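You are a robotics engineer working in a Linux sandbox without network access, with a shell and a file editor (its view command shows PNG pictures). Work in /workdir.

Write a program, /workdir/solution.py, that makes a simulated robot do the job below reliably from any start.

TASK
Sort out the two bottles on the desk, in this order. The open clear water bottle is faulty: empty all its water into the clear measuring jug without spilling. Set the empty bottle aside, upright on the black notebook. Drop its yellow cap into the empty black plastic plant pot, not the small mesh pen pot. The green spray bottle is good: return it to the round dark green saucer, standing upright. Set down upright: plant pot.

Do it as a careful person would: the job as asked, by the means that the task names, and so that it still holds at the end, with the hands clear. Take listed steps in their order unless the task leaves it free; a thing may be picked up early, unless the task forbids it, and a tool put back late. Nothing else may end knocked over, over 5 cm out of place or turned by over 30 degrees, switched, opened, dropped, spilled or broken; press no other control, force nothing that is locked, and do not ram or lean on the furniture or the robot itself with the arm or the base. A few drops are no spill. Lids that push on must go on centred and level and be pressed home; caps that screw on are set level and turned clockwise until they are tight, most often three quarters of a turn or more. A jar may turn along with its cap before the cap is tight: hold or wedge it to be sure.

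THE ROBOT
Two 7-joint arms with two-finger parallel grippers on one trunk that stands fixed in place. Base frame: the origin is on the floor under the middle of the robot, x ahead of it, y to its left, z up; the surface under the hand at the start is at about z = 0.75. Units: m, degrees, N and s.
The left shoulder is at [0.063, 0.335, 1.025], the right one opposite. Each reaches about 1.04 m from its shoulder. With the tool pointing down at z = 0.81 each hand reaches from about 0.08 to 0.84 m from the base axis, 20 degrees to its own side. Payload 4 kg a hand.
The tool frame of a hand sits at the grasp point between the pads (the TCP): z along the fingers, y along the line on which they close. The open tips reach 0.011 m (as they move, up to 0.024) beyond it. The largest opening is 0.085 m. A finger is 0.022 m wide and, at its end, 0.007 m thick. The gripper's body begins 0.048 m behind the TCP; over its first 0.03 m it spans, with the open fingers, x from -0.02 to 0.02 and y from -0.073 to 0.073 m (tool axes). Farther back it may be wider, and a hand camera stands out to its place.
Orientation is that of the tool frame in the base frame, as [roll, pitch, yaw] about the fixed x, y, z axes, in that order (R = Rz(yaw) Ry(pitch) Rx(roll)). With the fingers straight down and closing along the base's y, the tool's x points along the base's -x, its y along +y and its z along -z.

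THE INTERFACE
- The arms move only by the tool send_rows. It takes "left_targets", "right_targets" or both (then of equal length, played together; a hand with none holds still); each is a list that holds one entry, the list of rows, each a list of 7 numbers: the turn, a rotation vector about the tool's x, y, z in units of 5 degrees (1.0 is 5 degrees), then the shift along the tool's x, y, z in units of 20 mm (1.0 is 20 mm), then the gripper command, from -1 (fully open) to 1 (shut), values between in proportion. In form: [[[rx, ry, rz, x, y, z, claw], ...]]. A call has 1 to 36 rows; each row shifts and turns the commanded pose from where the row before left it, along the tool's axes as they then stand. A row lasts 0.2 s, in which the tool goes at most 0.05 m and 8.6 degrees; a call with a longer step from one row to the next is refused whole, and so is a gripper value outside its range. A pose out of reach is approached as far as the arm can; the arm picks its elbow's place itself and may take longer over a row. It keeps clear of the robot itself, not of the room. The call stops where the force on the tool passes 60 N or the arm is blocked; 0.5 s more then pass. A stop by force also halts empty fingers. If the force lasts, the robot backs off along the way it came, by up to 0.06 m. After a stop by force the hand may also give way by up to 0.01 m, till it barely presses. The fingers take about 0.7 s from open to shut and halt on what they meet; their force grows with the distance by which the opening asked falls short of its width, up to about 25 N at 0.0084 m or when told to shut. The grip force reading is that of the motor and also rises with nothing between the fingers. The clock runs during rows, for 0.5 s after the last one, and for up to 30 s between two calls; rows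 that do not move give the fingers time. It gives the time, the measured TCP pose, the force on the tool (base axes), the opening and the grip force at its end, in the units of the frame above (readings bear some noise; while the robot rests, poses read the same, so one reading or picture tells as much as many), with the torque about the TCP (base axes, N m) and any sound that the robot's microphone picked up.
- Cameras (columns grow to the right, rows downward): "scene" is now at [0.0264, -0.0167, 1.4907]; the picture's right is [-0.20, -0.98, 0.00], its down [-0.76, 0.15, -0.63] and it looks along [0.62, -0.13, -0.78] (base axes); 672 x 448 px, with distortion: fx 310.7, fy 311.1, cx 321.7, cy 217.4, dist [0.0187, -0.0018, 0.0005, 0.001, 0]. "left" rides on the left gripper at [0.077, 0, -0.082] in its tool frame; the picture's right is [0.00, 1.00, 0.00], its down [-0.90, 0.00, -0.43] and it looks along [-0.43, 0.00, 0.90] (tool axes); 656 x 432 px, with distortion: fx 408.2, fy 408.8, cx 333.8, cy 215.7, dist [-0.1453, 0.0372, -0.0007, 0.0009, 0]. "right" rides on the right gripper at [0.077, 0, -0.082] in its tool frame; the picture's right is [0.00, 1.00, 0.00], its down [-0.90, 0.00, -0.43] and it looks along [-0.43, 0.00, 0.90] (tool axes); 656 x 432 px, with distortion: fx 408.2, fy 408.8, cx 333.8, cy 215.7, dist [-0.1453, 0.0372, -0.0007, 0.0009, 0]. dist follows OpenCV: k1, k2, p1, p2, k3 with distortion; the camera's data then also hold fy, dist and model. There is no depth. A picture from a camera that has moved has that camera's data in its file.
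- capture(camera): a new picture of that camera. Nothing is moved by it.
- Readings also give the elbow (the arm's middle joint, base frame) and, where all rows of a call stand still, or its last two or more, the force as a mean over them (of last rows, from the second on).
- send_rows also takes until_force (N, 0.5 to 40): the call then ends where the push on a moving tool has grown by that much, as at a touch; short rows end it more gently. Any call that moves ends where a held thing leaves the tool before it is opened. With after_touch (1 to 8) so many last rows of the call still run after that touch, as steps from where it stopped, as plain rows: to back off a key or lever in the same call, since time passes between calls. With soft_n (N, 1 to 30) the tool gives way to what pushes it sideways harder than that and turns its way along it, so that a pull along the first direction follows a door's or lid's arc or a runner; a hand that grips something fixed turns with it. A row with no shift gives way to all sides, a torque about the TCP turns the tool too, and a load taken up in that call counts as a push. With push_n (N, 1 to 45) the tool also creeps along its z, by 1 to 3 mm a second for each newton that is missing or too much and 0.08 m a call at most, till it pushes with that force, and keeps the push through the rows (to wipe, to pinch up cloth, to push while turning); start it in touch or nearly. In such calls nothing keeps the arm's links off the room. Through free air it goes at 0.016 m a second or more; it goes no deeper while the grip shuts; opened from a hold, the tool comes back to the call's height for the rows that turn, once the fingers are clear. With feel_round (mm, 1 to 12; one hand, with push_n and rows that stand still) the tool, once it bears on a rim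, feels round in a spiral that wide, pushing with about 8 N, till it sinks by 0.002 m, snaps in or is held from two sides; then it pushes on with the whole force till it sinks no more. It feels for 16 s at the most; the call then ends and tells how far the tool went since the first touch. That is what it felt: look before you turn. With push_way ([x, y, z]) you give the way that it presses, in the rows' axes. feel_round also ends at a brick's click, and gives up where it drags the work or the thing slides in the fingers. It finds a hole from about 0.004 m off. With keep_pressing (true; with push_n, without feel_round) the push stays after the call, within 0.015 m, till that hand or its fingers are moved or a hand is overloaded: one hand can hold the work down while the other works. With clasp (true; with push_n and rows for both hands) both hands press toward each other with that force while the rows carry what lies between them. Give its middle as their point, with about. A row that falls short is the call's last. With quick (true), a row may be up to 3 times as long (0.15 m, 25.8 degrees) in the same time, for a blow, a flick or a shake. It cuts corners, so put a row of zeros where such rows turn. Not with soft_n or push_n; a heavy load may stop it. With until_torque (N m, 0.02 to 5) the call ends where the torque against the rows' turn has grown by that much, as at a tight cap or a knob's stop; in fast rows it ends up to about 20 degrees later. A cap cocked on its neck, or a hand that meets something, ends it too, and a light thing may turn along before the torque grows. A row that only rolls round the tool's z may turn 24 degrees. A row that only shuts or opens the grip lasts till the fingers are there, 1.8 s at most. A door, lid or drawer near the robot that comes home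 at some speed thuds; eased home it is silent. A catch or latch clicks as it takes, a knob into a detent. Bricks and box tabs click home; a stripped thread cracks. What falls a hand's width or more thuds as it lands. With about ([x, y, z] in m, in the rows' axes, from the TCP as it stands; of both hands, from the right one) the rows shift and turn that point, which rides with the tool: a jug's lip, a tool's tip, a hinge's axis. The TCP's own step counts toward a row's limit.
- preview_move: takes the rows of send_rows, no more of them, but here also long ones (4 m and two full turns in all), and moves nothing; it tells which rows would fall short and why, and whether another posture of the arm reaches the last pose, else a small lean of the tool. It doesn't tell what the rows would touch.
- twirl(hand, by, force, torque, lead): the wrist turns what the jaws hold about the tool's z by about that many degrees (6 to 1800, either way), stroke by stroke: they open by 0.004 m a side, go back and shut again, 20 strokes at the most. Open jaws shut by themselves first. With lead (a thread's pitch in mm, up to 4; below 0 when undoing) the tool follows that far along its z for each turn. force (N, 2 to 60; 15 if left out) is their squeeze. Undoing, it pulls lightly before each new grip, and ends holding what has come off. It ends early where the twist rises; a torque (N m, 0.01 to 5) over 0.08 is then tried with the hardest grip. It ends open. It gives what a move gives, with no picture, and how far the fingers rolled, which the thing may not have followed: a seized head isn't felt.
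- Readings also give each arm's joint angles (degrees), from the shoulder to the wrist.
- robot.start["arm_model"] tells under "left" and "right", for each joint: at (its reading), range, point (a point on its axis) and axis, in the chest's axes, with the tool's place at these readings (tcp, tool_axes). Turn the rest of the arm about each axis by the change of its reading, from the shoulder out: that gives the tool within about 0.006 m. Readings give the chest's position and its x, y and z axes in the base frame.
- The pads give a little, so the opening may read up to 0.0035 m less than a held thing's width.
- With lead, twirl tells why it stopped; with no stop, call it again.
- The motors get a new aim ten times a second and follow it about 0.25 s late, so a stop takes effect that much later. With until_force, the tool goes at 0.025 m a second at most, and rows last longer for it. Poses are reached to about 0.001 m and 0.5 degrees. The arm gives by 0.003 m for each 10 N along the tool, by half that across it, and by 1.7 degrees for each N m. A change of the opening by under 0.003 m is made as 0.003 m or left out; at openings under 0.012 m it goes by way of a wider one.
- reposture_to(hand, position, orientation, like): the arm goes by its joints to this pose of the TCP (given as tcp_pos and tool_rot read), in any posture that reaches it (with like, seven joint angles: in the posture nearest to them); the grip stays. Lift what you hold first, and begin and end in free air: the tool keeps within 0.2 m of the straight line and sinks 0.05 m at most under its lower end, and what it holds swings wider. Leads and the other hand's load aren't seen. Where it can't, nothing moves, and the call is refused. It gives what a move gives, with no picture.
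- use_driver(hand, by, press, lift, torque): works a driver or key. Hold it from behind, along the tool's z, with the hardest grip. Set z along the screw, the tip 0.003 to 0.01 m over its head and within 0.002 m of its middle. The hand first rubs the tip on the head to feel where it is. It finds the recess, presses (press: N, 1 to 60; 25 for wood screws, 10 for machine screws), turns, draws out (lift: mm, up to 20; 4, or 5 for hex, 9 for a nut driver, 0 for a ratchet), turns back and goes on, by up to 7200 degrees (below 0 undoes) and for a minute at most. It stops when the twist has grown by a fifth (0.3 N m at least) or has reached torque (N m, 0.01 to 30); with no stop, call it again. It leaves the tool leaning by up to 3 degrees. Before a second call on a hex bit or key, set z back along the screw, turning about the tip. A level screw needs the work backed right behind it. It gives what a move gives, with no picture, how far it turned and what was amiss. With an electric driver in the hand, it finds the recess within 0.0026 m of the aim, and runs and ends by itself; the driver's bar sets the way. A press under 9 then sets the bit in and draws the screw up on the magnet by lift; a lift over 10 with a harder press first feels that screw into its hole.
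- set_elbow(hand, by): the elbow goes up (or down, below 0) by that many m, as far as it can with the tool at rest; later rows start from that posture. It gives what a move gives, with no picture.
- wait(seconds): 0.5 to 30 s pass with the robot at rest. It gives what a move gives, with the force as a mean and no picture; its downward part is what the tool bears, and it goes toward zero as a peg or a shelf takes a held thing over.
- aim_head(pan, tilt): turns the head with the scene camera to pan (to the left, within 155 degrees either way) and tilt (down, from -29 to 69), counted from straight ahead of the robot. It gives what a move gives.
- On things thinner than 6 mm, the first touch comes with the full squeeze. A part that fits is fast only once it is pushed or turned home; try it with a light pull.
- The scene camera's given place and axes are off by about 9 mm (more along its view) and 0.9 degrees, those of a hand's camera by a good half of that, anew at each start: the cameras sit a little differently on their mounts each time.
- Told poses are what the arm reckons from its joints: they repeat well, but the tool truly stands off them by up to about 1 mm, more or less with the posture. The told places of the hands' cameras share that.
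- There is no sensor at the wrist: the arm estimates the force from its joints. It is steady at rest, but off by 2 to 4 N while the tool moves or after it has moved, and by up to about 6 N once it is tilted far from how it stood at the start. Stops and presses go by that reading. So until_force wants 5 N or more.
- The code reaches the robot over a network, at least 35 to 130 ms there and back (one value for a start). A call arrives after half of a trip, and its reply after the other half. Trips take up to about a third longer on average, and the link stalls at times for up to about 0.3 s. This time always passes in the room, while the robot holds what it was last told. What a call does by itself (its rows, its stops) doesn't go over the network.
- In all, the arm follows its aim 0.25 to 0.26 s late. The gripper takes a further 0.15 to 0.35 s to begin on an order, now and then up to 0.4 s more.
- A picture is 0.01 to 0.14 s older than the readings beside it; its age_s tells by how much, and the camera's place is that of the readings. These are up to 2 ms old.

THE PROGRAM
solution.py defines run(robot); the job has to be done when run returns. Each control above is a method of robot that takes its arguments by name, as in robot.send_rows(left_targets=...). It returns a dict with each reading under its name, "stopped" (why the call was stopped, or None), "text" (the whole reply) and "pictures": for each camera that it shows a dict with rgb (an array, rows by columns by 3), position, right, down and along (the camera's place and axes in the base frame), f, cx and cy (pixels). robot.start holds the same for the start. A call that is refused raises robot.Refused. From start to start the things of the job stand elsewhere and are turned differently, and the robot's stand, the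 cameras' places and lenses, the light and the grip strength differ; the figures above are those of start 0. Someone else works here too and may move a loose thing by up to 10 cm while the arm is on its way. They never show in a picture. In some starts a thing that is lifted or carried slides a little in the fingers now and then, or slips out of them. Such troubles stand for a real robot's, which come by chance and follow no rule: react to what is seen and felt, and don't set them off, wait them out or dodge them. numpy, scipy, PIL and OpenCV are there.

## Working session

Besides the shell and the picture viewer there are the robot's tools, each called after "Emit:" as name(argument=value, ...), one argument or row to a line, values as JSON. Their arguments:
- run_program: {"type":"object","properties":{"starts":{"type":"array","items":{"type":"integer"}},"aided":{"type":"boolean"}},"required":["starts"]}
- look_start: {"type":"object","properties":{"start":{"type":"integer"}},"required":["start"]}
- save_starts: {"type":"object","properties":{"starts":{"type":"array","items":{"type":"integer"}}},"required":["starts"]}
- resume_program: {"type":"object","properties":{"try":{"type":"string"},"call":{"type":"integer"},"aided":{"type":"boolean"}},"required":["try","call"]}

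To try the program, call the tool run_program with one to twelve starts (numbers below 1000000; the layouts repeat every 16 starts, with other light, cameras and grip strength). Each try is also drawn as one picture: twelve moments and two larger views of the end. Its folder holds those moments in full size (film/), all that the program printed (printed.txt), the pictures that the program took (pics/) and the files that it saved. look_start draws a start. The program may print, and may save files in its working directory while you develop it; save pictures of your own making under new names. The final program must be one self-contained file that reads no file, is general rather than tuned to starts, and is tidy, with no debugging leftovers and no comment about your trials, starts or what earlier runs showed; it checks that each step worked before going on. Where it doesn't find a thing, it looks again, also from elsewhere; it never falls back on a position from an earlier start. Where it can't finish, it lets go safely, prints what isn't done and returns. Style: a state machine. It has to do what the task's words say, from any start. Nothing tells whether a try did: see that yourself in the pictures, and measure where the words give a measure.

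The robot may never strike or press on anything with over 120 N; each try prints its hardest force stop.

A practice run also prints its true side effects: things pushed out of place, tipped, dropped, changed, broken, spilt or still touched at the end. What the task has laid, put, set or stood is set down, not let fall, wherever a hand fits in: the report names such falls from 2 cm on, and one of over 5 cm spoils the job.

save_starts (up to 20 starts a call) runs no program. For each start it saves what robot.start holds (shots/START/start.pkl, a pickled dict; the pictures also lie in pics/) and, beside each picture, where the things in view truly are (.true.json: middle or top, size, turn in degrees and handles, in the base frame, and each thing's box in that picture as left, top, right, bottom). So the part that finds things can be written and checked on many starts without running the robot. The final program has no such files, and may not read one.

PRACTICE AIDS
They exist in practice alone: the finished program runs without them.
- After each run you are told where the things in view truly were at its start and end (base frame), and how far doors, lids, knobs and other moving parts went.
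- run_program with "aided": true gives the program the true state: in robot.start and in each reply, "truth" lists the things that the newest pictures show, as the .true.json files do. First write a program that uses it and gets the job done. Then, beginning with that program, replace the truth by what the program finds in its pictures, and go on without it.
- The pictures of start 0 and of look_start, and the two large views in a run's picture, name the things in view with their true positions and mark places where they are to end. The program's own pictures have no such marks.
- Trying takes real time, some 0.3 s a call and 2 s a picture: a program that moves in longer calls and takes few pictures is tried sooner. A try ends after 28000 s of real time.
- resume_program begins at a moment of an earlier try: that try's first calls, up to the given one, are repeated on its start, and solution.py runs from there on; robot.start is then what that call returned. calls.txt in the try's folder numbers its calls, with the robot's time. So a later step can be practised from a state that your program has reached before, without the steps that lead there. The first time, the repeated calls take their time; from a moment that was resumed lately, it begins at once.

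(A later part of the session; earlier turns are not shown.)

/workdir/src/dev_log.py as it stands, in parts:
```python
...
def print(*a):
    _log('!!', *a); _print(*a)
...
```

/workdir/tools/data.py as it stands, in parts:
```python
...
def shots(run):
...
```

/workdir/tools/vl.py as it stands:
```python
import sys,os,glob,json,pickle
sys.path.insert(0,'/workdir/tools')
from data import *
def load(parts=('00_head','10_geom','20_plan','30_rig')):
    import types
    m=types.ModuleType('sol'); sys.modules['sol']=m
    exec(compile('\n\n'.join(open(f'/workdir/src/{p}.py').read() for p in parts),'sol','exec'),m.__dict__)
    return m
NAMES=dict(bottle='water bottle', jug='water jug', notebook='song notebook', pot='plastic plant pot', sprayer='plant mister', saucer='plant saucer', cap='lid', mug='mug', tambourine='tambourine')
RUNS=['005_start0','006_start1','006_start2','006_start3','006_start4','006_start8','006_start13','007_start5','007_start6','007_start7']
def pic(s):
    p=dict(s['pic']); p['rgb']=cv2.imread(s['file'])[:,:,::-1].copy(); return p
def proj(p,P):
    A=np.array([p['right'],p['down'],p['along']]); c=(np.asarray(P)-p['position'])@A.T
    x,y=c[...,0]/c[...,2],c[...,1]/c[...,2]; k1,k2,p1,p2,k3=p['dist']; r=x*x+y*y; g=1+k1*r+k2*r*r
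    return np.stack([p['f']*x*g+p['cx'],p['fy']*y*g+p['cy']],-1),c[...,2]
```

View /workdir/view/b.jpg

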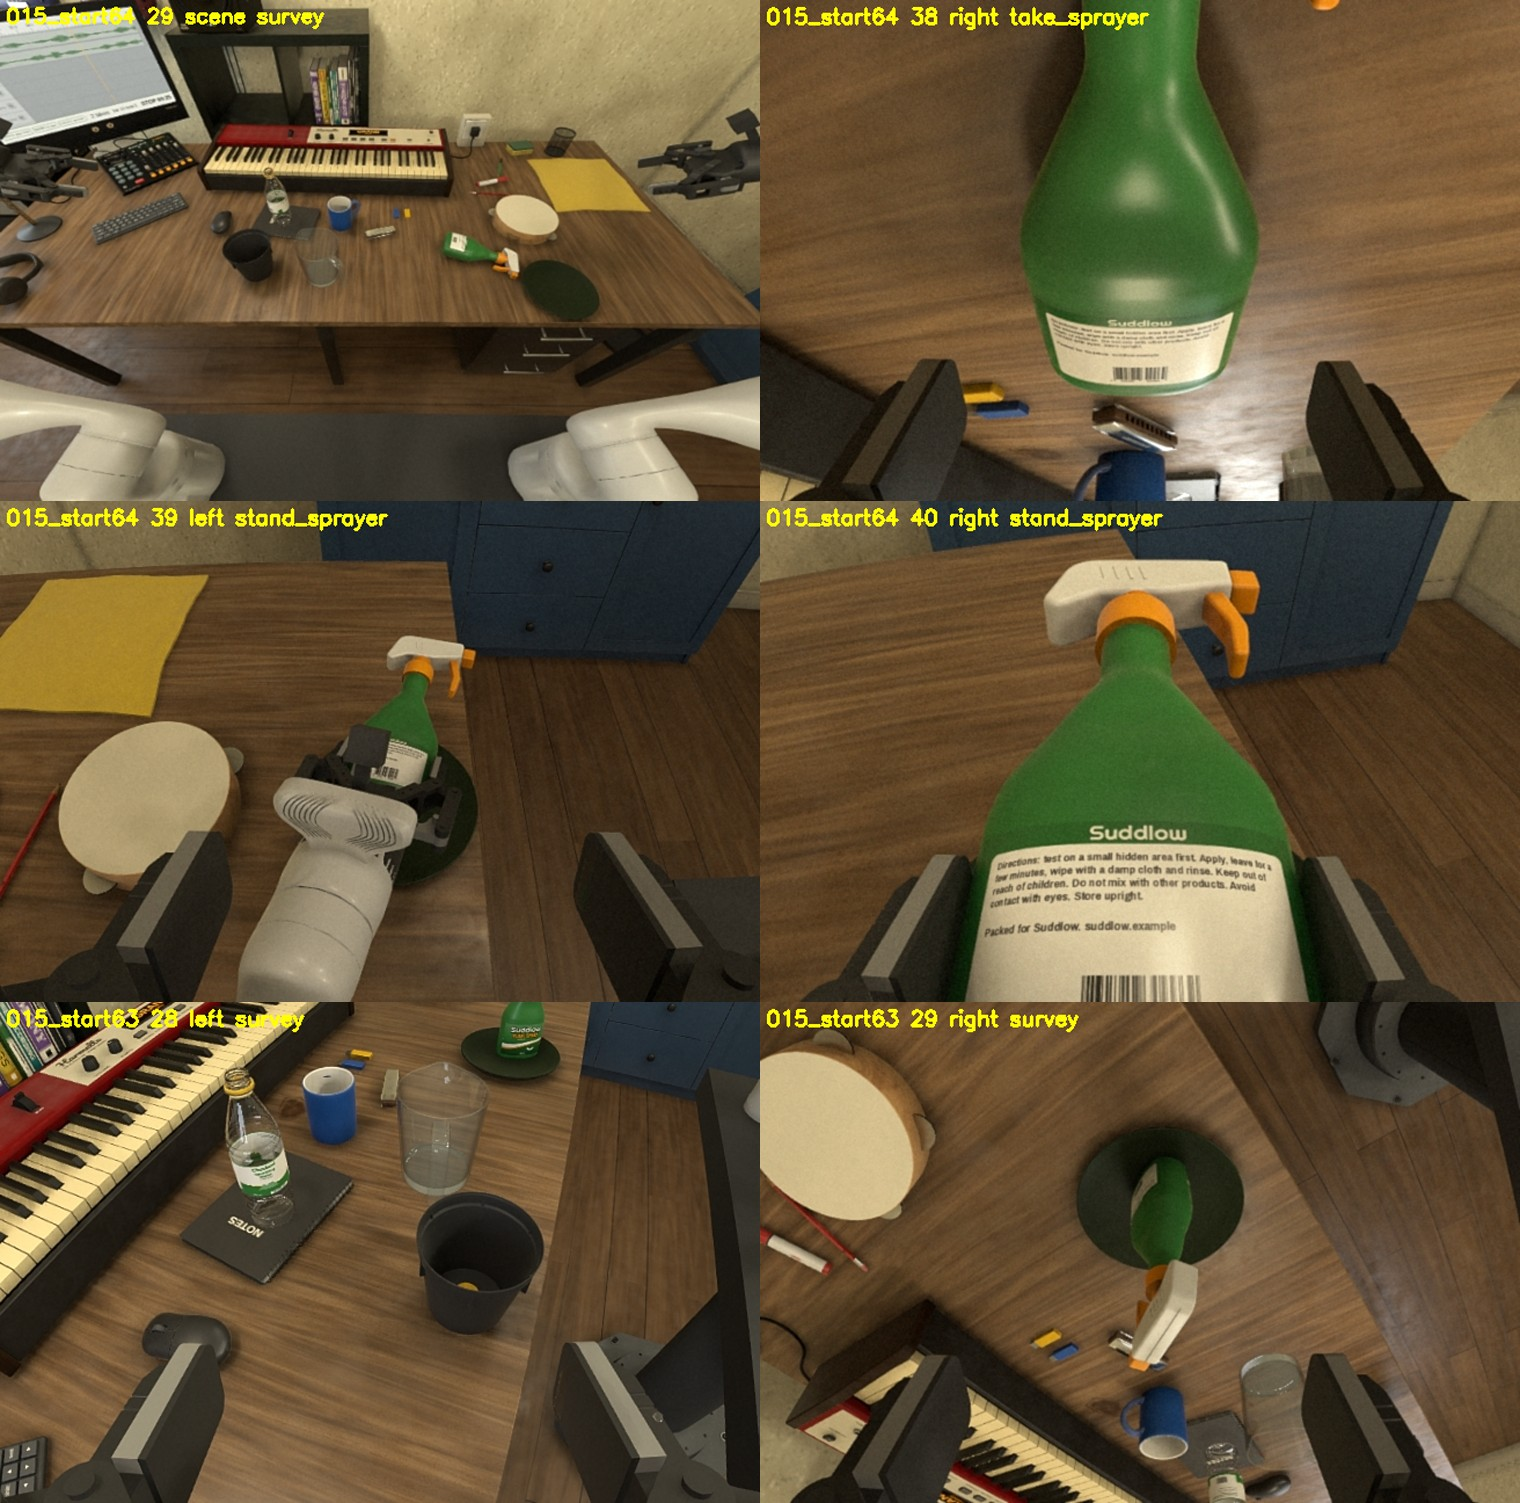

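```bash
cd /workdir && cat > /tmp/p.py <<'E'
import sys; sys.path.insert(0,'tools')
from ev import *
np.set_printoptions(precision=3)
D=shots('015_start64'); S=D['shots']
for k in range(27,len(S)):
    s=S[k]; r=s['readings']
    if s['camera']!='right': continue
    t=[t for t in s['truth'] or [] if t['name']=='plant mister']
    print(k,s['state'],r['right_tcp_pos'],r['right_finger_gap'],r['right_ft_force'],r['right_torque'],t and {a:t[0].get(a) for a in ('centre','tilt','yaw')})
print([t for t in S[40]['truth'] if 'mister' in t['name']])
E
python3 /tmp/p.py | cut -c1-700; grep -n "take_sprayer" -A25 runs/006_start3/log.txt | cut -c1-180 | head -40
```

```text
27 take_sprayer [0.5537, -0.2394, 1.0762] 0.0851 [-0.2, -3.6, 1.1] [0.41, 0.1, 0.16] {'centre': [0.643, -0.216, 0.862], 'tilt': 0, 'yaw': 16.0}
28 take_sprayer [0.6321, -0.2192, 1.0143] 0.0851 [-1.0, -4.7, 1.5] [0.52, -0.03, 0.31] {'centre': [0.643, -0.216, 0.862], 'tilt': 0, 'yaw': 16.0}
31 survey [0.5113, -0.5587, 1.1313] 0.0848 [-3.7, -3.7, 3.2] [-0.37, 0.06, -0.39] {'centre': [0.594, -0.354, 0.772], 'tilt': 95, 'yaw': -18.0}
32 take_sprayer [0.5958, -0.3743, 1.0055] 0.0848 [-1.2, -1.2, 3.7] [0.34, -0.23, 0.11] {'centre': [0.594, -0.354, 0.772], 'tilt': 95, 'yaw': -18.0}
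33 take_sprayer [0.6068, -0.3413, 0.8455] 0.0848 [-1.5, -1.4, 2.3] [0.05, -0.13, -0.13] {'centre': [0.594, -0.354, 0.772], 'tilt': 95, 'yaw': -18.0}
36 survey [0.5115, -0.5587, 1.132] 0.0848 [-5.1, -3.2, 2.7] [-0.31, -0.13, -0.4] {'centre': [0.594, -0.354, 0.772], 'tilt': 95, 'yaw': -18.0}
37 take_sprayer [0.5935, -0.3775, 1.0109] 0.0848 [-0.1, -2.9, 2.1] [0.62, -0.04, 0.06] {'centre': [0.594, -0.354, 0.772], 'tilt': 95, 'yaw': -18.0}
38 take_sprayer [0.6067, -0.3429, 0.8481] 0.0848 [-2.3, -1.9, 3.1] [0.09, -0.23, -0.13] {'centre': [0.594, -0.354, 0.772], 'tilt': 95, 'yaw': -18.0}
40 stand_sprayer [0.4797, -0.5439, 0.8532] 0.0801 [-2.0, -2.8, -2.4] [0.79, -0.13, 0.46] {'centre': [0.456, -0.608, 0.842], 'tilt': 88, 'yaw': -14.0}
44 survey [0.4375, -0.5204, 1.1322] 0.0851 [-2.5, -3.5, 3.1] [-0.31, 0.21, 0.0] {'centre': [0.453, -0.608, 0.782], 'tilt': 89, 'yaw': -15.0}
47 survey [0.4375, -0.5205, 1.1322] 0.0851 [-2.7, -3.5, 3.2] [-0.31, 0.19, -0.01] {'centre': [0.453, -0.608, 0.782], 'tilt': 89, 'yaw': -15.0}
48 take_sprayer [0.4578, -0.6426, 1.0085] 0.0851 [0.5, -0.2, 2.2] [0.19, 0.12, 0.15] {'centre': [0.453, -0.608, 0.782], 'tilt': 89, 'yaw': -15.0}
49 take_sprayer [0.4675, -0.5852, 0.863] 0.0851 [-2.9, -1.1, 3.9] [-0.02, -0.38, -0.13] {'centre': [0.453, -0.608, 0.782], 'tilt': 89, 'yaw': -15.0}
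51 stand_sprayer [0.4793, -0.5446, 0.8533] 0.0795 [-0.4, -2.1, -2.5] [0.55, 0.01, 0.28] {'centre': [0.456, -0.602, 0.86], 'tilt': 75, 'yaw': -16.0}
55 survey [0.4371, -0.5207, 1.1309] 0.0851 [-2.5, -1.5, 2.5] [-0.47, 0.16, -0.15] {'centre': [0.448, -0.607, 0.782], 'tilt': 89, 'yaw': -15.0}
58 survey [0.437, -0.5207, 1.1309] 0.0851 [-2.5, -1.4, 2.6] [-0.48, 0.16, -0.17] {'centre': [0.448, -0.607, 0.782], 'tilt': 89, 'yaw': -15.0}
59 take_sprayer [0.4512, -0.6386, 1.01] 0.0851 [-2.5, -2.6, 2.4] [0.54, -0.31, 0.15] {'centre': [0.448, -0.607, 0.782], 'tilt': 89, 'yaw': -15.0}
60 take_sprayer [0.4595, -0.5813, 0.8533] 0.0851 [-1.5, -2.2, 3.2] [0.15, -0.15, 0.1] {'centre': [0.448, -0.607, 0.782], 'tilt': 89, 'yaw': -15.0}
62 stand_sprayer [0.4781, -0.5446, 0.8527] 0.0795 [-2.0, -4.4, -2.1] [0.76, 0.11, 0.53] {'centre': [0.471, -0.609, 0.85], 'tilt': 79, 'yaw': 1.0}
66 survey [0.4376, -0.5204, 1.1317] 0.0851 [-3.3, -2.8, 2.4] [-0.3, 0.03, -0.05] {'centre': [0.469, -0.6, 0.782], 'tilt': 89, 'yaw': 0.0}
69 survey [0.4376, -0.5204, 1.1317] 0.0851 [-3.4, -2.8, 2.3] [-0.3, 0.01, -0.07] {'centre': [0.469, -0.6, 0.782], 'tilt': 89, 'yaw': 0.0}
70 take_sprayer [0.4854, -0.6444, 1.0014] 0.0851 [-0.9, -2.8, 4.1] [0.51, -0.13, 0.06] {'centre': [0.469, -0.6, 0.782], 'tilt': 89, 'yaw': 0.0}
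71 take_sprayer [0.4781, -0.5855, 0.8552] 0.0851 [-2.8, -2.2, 3.3] [0.14, -0.33, -0.1] {'centre': [0.469, -0.6, 0.782], 'tilt': 89, 'yaw': 0.0}
74 survey [0.4378, -0.5205, 1.1318] 0.0851 [-4.3, -3.3, 2.1] [-0.17, -0.15, -0.27] {'centre': [0.469, -0.6, 0.782], 'tilt': 89, 'yaw': 0.0}
75 take_sprayer [0.4801, -0.6338, 1.0091] 0.0851 [-2.4, -1.9, 1.7] [0.35, -0.4, 0.15] {'centre': [0.469, -0.6, 0.782], 'tilt': 89, 'yaw': 0.0}
76 take_sprayer [0.4756, -0.587, 0.8562] 0.0851 [-2.5, -1.8, 1.1] [0.19, -0.32, -0.22] {'centre': [0.469, -0.6, 0.782], 'tilt': 89, 'yaw': 0.0}
79 survey [0.4379, -0.5205, 1.1315] 0.0851 [-4.2, -2.9, 4.5] [-0.57, 0.12, -0.26] {'centre': [0.469, -0.6, 0.782], 'tilt': 89, 'yaw': 0.0}
80 take_sprayer [0.4816, -0.6365, 1.0077] 0.0851 [-1.8, -2.6, 2.7] [0.61, -0.19, 0.2] {'centre': [0.469, -0.6, 0.782], 'tilt': 89, 'yaw': 0.0}
81 take_sprayer [0.4775, -0.5724, 0.8584] 0.0851 [-3.6, -1.9, 2.5] [0.16, -0.44, -0.16] {'centre': [0.469, -0.6, 0.782], 'tilt': 89, 'yaw': 0.0}
84 survey [0.4372, -0.5205, 1.1314] 0.0848 [-4.8, -1.0, 3.8] [-0.52, -0.01, -0.42] {'centre': [0.472, -0.6, 0.782], 'tilt': 89, 'yaw': -1.0}
85 take_sprayer [0.4843, -0.6367, 1.0071] 0.0848 [-1.0, -1.1, 3.9] [0.29, -0.17, 0.18] {'centre': [0.472, -0.6, 0.782], 'tilt': 89, 'yaw': -1.0}
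86 take_sprayer [0.4788, -0.5729, 0.8531] 0.0848 [-2.2, -1.5, 1.3] [0.19, -0.34, -0.09] {'centre': [0.472, -0.6, 0.782], 'tilt': 89, 'yaw': -1.0}
89 survey [0.4377, -0.5207, 1.1315] 0.0848 [-4.2, -2.2, 3.1] [-0.38, 0.05, -0.16] {'centre': [0.472, -0.6, 0.782], 'tilt': 89, 'yaw': -1.0}
90 take_sprayer [0.4825, -0.6342, 1.0081] 0.0848 [-0.1, -0.3, 4.4] [0.22, -0.09, 0.09] {'centre': [0.472, -0.6, 0.782], 'tilt': 89, 'yaw': -1.0}
91 take_sprayer [0.4802, -0.5603, 0.8588] 0.0848 [-1.6, -3.1, 4.3] [0.29, -0.21, 0.09] {'centre': [0.472, -0.6, 0.782], 'tilt': 89, 'yaw': -1.0}
[{'name': 'plant mister', 'centre': [0.456, -0.608, 0.842], 'size': [0.099, 0.052, 0.225], 'yaw': -14.0, 'tilt': 88, 'foot_top_z': [0.81, 0.874]}, {'name': 'plant mister trigger', 'centre': [0.41, -0.666, 0.843], 'handles': [[0.404, -0.659, 0.843]], 'moves': 'turns', 'axis': [0.03, -0.04, -1.0], 'pivot': [0.408, -0.689, 0.844], 'now': -0.0, 'shut_open': [0.0, 20.0]}]
81:== state take_sprayer 448
82-[(0, 0, 50, False), (0, 0, 50, False)] 1.0
83-# 64 reposture_to right [ -8.  42.  21.  54. 126. -82.  86.] t 133.1 [0.7346, -0.3361, 1.0784] [ -8  42  21  54 126 -82  86] gap 0.0853 0.1 F [1.9, 0.5, -0.7]  
84-# 65 capture right
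85-# 66 send_rows right 4 t 134.5 [0.748, -0.3136, 1.0091] [ -6  45  20  61 124 -74  92] gap 0.0853 0.0 F [1.1, 1.8, -0.1]  
86-# 67 capture right
87-# 68 send_rows right 6 t 136.4 [0.7693, -0.2821, 0.9631] [ -3  49  19  61 123 -68  92] gap 0.0853 0.0 F [1.1, 1.3, -0.3]  
88-# 69 send_rows right 1 t 138.2 [0.7693, -0.2822, 0.9632] [ -3  49  19  61 123 -68  92] gap 0.0241 25.0 F [1.1, 0.8, -0.4]  
89-# 70 send_rows right 5 t 139.7 [0.7696, -0.2822, 1.0318] [ -3  46  20  54 125 -75  85] gap 0.0241 24.6 F [1.4, 1.6, -6.4]  
90-== state stand_sprayer 461
91-140 1.0
92-# 71 send_rows right 11 t 141.3 [0.6831, -0.349, 1.0336] [ -8  35  21  75 125 -72  97] gap 0.0 20.0 F [1.5, 1.3, 1.0] stopped in row 5 (right hand): the held thing left the tool
93-SETBACK the right hand was stopped: stopped in row 5 (right hand): the held thing left the tool; the commanded pose is now the measured one
94-  CHANGE plant mister [0.764, -0.29, 0.862] -> [0.586, -0.23, 0.807] tilt 98 yaw 43.0 inhand [ 51. 149. 122.]
95-# 72 capture scene
96-  CHANGE plant mister [0.586, -0.23, 0.807] -> [0.579, -0.222, 0.801] tilt 93 yaw 45.0 inhand [ 53. 159. 128.]
97-# 73 capture left
98-  CHANGE plant mister [0.579, -0.222, 0.801] -> [0.572, -0.227, 0.792] tilt 91 yaw 49.0 inhand [ 65. 162. 130.]
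99-# 74 capture right
100-real 467
```

```bash
cd /workdir && grep -n "FALLEN_GRIPS = " -A6 runs/014_start13/solution.py; grep -n "^def fallen_grasps" -A48 runs/014_start13/solution.py; sed -n 14,70p runs/014_start13/log.txt | grep -v "  find \(pot\|note\|sauc\|mug\|tamb\|bott\|jug\)" | cut -c1-175; grep "  plan \[" runs/015_start64/log.txt
```

```text
909:FALLEN_GRIPS = {    # height on the thing, gap, opening, how far the TCP stays short of the axis, leans
910-    "bottle": [(0.09, 0.0615, FULL_GAP, 0.008, (28, 16)), (0.199, 0.03, 0.056, 0.003, (30, 50, 10, -10))],
911-    "sprayer": [(0.153, 0.028, 0.048, 0.004, (20, 35, 5, -8))],
912-}
913-
914-
915-def columns_of(name, thing):
1018:def fallen_grasps(name, thing):
1019-    """Across a bottle that lies on its side; the hand's lean becomes its dip once the bottle stands."""
1020-    ways = []
1021-    for height, gap, opening, short, leans in FALLEN_GRIPS[name]:
1022-        for roll, lean, flipped in product((0, -20, 20), leans, (True, False)):
1023-            if flipped or lean <= 10:
1024-                axes = turn(thing.axes[:, 2], roll) @ tool_axes(bearing(thing.axes[:, 2]), 90 + lean, flipped)
1025-                grip = (thing.at(height) - short * axes[:, 2], axes)
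1026-                ways.append(Grasp([sighting(thing.at(0.13), axes, 0.33), backed(grip, 0.07), grip],
1027-                                  0.2 * (not flipped) + 0.004 * abs(roll) + 0.003 * abs(lean - leans[0]),
1028-                                  (roll, height, lean, flipped), Hold.of(name, thing, grip, gap, opening)))
1029-    return ways
1030-
1031-
1032-def lifts(hold, grip, foot_level):
1033-    """Ways up from the grip that end with the thing upright.
1034-
1035-    A fallen water bottle is righted in the air, the heavy spray bottle with its foot on the desk.
1036-    """
1037-    thing = hold.thing(grip)
1038-    if thing.upright:
1039-        return [Way([hold.at_level(grip, foot_level)], label=0)]
1040-    hinge, tilt = heading(bearing(thing.axes[:, 2]) - 90), angle_between(thing.axes[:, 2], UP)
1041-
1042-    def in_air(twist, share):
1043-        axes = turn(UP, twist * ramp(share, 0, 0.7)) @ turn(hinge, tilt * ramp(share, 0.4, 1)) @ grip[1]
1044-        return hold.at_level((grip[0] + share * (EASY_REACH - grip[0]), axes), foot_level)
1045-
1046-    def on_desk(twist, share):
1047-        axes = turn(UP, twist * share ** 2) @ turn(hinge, tilt * share) @ grip[1]
1048-        rise = 0.015 * share + (thing.foot[2] - DESK) * np.cos(share * np.pi / 2)
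1049-        return at_height(thing.foot, DESK + rise) - axes @ hold.foot, axes
1050-
1051-    ways = []
1052-    for twist in range(-210, 211, 30):
1053-        poses = [(in_air if hold.name == "bottle" else on_desk)(twist, share) for share in np.linspace(0, 1, 7)]
1054-        ways.append(Way(poses + [hold.at_level(poses[-1], foot_level)], 0.001 * abs(twist), twist))
1055-    return ways
1056-
1057-
1058-def pours(hold, jug, space):
1059-    """Ways to tip the bottle over the jug, its lip as low as the hand allows."""
1060-    ways = []
1061-    for jaw_yaw, side in product(range(-210, 1, 15), (0, 180)):
1062-        toward, poses = heading(jaw_yaw + side), []
1063-        for tilt in POUR_TILTS:
1064-            lip = jug.at(JUG_HEIGHT + 0.03) - np.interp(tilt, (0, 50), (0.12, 0.02)) * toward
1065-            pose = hold.tool_pose(lip, jaw_yaw, BOTTLE_HEIGHT, turn(np.cross(UP, toward), tilt))
1066-            poses.append(raised(pose, max(0.0, space.lift_needed(pose, space.wanted))))
== state take_sprayer 32
  plan_stand [(-20, 0.153, 5, True), (-20, 0.153, 5, True), ((-20, 0.153, 5, True), 0), -45, -45] ease 0.85
  plan [(-20, 0.153, 5, True), (-20, 0.153, 5, True), ((-20, 0.153, 5, True), 0), -45, -45] ease 0.85
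# 7 reposture_to right  t 286.5 [0.4811, -0.4346, 1.3998] [ 80 -23  80  54  -5  90  74] gap 0.0847 0.0 F [-0.1, -1.2, -0.2]  
# 8 reposture_to right  t 288.8 [0.5817, -0.1775, 1.3436] [56 14 48 51 -1 82 58] gap 0.0853 0.1 F [0.7, -0.6, 0.3]  
# 9 reposture_to right  t 291.4 [0.6984, -0.0863, 0.9693] [37 50 20 48  3 73 42] gap 0.0847 0.0 F [0.0, -1.5, -0.3]  
# 10 capture right shot 3
  find sprayer 1 0.34/0.62/0.82/0.54 [ 0.684 -0.308  0.781] yaw -22 FALLEN 66 err [-2.  1.  4.] dyaw 0
# 11 send_rows right 1 t 294.3 [0.6983, -0.0862, 0.9695] [37 50 20 49  3 73 42] gap 0.0479 0.1 F [0.0, -1.5, -0.5]  
# 12 send_rows right 8 t 296.5 [0.7234, -0.1512, 0.8473] [31 55 19 61  3 54 44] gap 0.0479 0.1 F [-0.3, -1.3, 0.0]  
# 13 capture right shot 4
  find sprayer 1 0.33/0.59/0.76/0.56 [ 0.684 -0.313  0.774] yaw -22 FALLEN 67 err [-2. -4. -5.] dyaw 0
# 14 send_rows right 17 t 302.2 [0.7407, -0.1717, 0.7806] [28 61 18 61  3 48 44] gap 0.0483 0.4 F [-0.6, -1.0, 2.5] stopped in row 17 (right hand): the force on the tool chang
# 15 send_rows right 1 t 302.9 [0.7406, -0.1707, 0.7836] [28 61 18 61  3 48 44] gap 0.0479 0.0 F [0.3, -1.1, 0.8]  
# 16 send_rows right 1 t 304.8 [0.7414, -0.1703, 0.7834] [28 61 18 61  3 48 44] gap 0.0286 23.7 F [2.3, -0.8, 3.1]  
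# 17 send_rows right 26 t 306.8 [0.7361, -0.1849, 0.8352] [11 47  0 82 -7 24 57] gap 0.0 17.2 F [1.0, 0.0, -0.8] stopped in row 8 (right hand): the held thing left the tool; t
!! take_sprayer: the right hand was stopped: stopped in row 8 (right hand): the held thing left the tool; the commanded pose is now the measured one
== state recover 111
# 18 send_rows left 1 t 307.6 [0.4377, 0.5204, 1.132] [ 83 -34 127  90 145 -85 -70] gap 0.0853 0.1 F [1.9, -5.4, -0.1]  
# 19 send_rows right 16 t 311.3 [0.7054, -0.194, 1.0504] [11 30  0 71 -4 52 54] gap 0.0 17.6 F [1.5, -0.2, 0.4]  
# 20 send_rows right 1 t 313.1 [0.7055, -0.194, 1.0501] [11 30  0 71 -4 52 54] gap 0.0853 0.0 F [1.6, -0.2, 0.4]  
== state survey 123
# 21 reposture_to right  t 315.5 [0.5868, -0.3805, 1.0734] [-23  24  -3  77 -26  74  80] gap 0.0853 0.0 F [0.0, 0.0, -1.1]  
# 22 reposture_to right  t 317.6 [0.4751, -0.4669, 1.1815] [-52  18  -1  83 -51  96 109] gap 0.0853 0.1 F [0.2, 0.3, -0.6]  
# 23 aim_head right  t 318.8 [0.4752, -0.467, 1.1816] [-52  18  -1  83 -51  96 109] gap 0.0853 0.0 F [-0.1, 0.3, -0.7]  
  CHANGE plant mister [0.722, -0.202, 0.774] -> [0.729, -0.202, 0.774] tilt 92 yaw -28.0 
# 24 capture scene shot 5
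# 25 capture left shot 6
# 26 capture right shot 7
  find sprayer 3 0.31/0.67/0.84/0.52 [ 0.679 -0.306  0.776] yaw -28 FALLEN 61 err [-5. -0. -0.] dyaw 0
== state take_sprayer 149
  plan_stand [(-20, 0.153, 5, True), (-20, 0.153, 5, True), ((-20, 0.153, 5, True), 0), -45, -45] ease 0.94
  plan [(-20, 0.153, 5, True), (-20, 0.153, 5, True), ((-20, 0.153, 5, True), 0), -45, -45] ease 0.94
# 27 reposture_to right  t 334.4 [0.5973, -0.3501, 1.0338] [-12  36  -2  60 -14  90  69] gap 0.0853 0.0 F [-0.1, -0.2, -1.0]  
# 28 reposture_to right  t 337.1 [0.717, -0.0843, 0.9712] [28 55 -4 35 23 84 30] gap 0.0853 0.1 F [1.5, -1.7, 0.1]  
  CHANGE blue memory stick [0.805, -0.11, 0.754] -> [0.81, -0.114, 0.754] tilt 90 yaw -92.0 
# 29 capture right shot 8
  find sprayer 1 0.37/0.62/0.81/0.53 [ 0.678 -0.302  0.779] yaw -29 FALLEN 60 err [-4.  2.  3.] dyaw -1
# 30 send_rows right 1 t 339.9 [0.7169, -0.0839, 0.9713] [28 55 -4 35 23 84 30] gap 0.0479 0.0 F [1.2, -1.6, -0.2]  
# 31 send_rows right 8 t 342.3 [0.7354, -0.152, 0.8484] [22 58 -3 54 24 63 27] gap 0.0479 0.1 F [0.7, -1.3, -0.4]  
# 32 capture right shot 9
  find sprayer 1 0.32/0.59/0.76/0.58 [ 0.677 -0.305  0.784] yaw -29 FALLEN 59 err [-3. -1.  2.] dyaw -1
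# 33 send_rows right 16 t 347.1 [0.7486, -0.1658, 0.7992] [20 62 -2 53 24 58 27] gap 0.0483 0.4 F [0.4, -0.9, 2.1] stopped in row 15 (right hand): the force on the tool change
!! take_sprayer: the right hand met something on its way in
== state recover 215
# 34 send_rows left 1 t 347.9 [0.4376, 0.5205, 1.132] [ 83 -34 127  90 145 -85 -70] gap 0.0853 0.1 F [1.8, -3.0, -0.1]  
# 35 send_rows right 1 t 349.1 [0.7484, -0.1668, 0.7984] [20 62 -2 54 25 58 27] gap 0.068 0.0 F [1.5, -2.5, 1.5]  
# 36 send_rows right 18 t 353.2 [0.7297, -0.1492, 1.0495] [23 53 -3 26 22 93 38] gap 0.068 0.1 F [0.0, -0.7, -1.0]  
  plan [(-115, 25), (-115, 25), ((-115, 25), 0), (-150, 0), (-150, 0), -150, -150] ease 0.82
  plan [(40, 90), (40, 90), ((40, 90), 0), 20] ease 0.89
  plan [(-160, 90), (-160, 90), ((-160, 90), 0), -140] ease 1.00
  plan [(0, 0, 70, False), (0, 0, 70, False), ((0, 0, 70, False), 0), 75, 75] ease 1.00
  plan [(0, 0.062, 28, True), (0, 0.062, 28, True), ((0, 0.062, 28, True), 30), 165, 165] ease 1.00
  plan [(0, 0.062, 28, True), (0, 0.062, 28, True), ((0, 0.062, 28, True), 30), 165, 165] ease 1.00
  plan [(0, 0.062, 18, True), (0, 0.062, 18, True), ((0, 0.062, 18, True), 30), 165, 165] ease 0.97
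  plan [(0, 0.062, 18, True), (0, 0.062, 18, True), ((0, 0.062, 18, True), 30), 165, 165] ease 1.00
  plan [(0, 0.062, 28, True), (0, 0.062, 28, True), ((0, 0.062, 28, True), 0), 150, 150] ease 1.00
  plan [(0, 0.062, 28, True), (0, 0.062, 28, True), ((0, 0.062, 28, True), 0), 150, 150] ease 1.00
  plan [(0, 0.062, 18, True), (0, 0.062, 18, True), ((0, 0.062, 18, True), 0), 150, 150] ease 0.98
  plan [(0, 0.062, 18, True), (0, 0.062, 18, True), ((0, 0.062, 18, True), 0), 150, 150] ease 0.99
  plan [(0, 0.062, 9, True), (0, 0.062, 9, True), ((0, 0.062, 9, True), 0), 150, 150] ease 0.20
```

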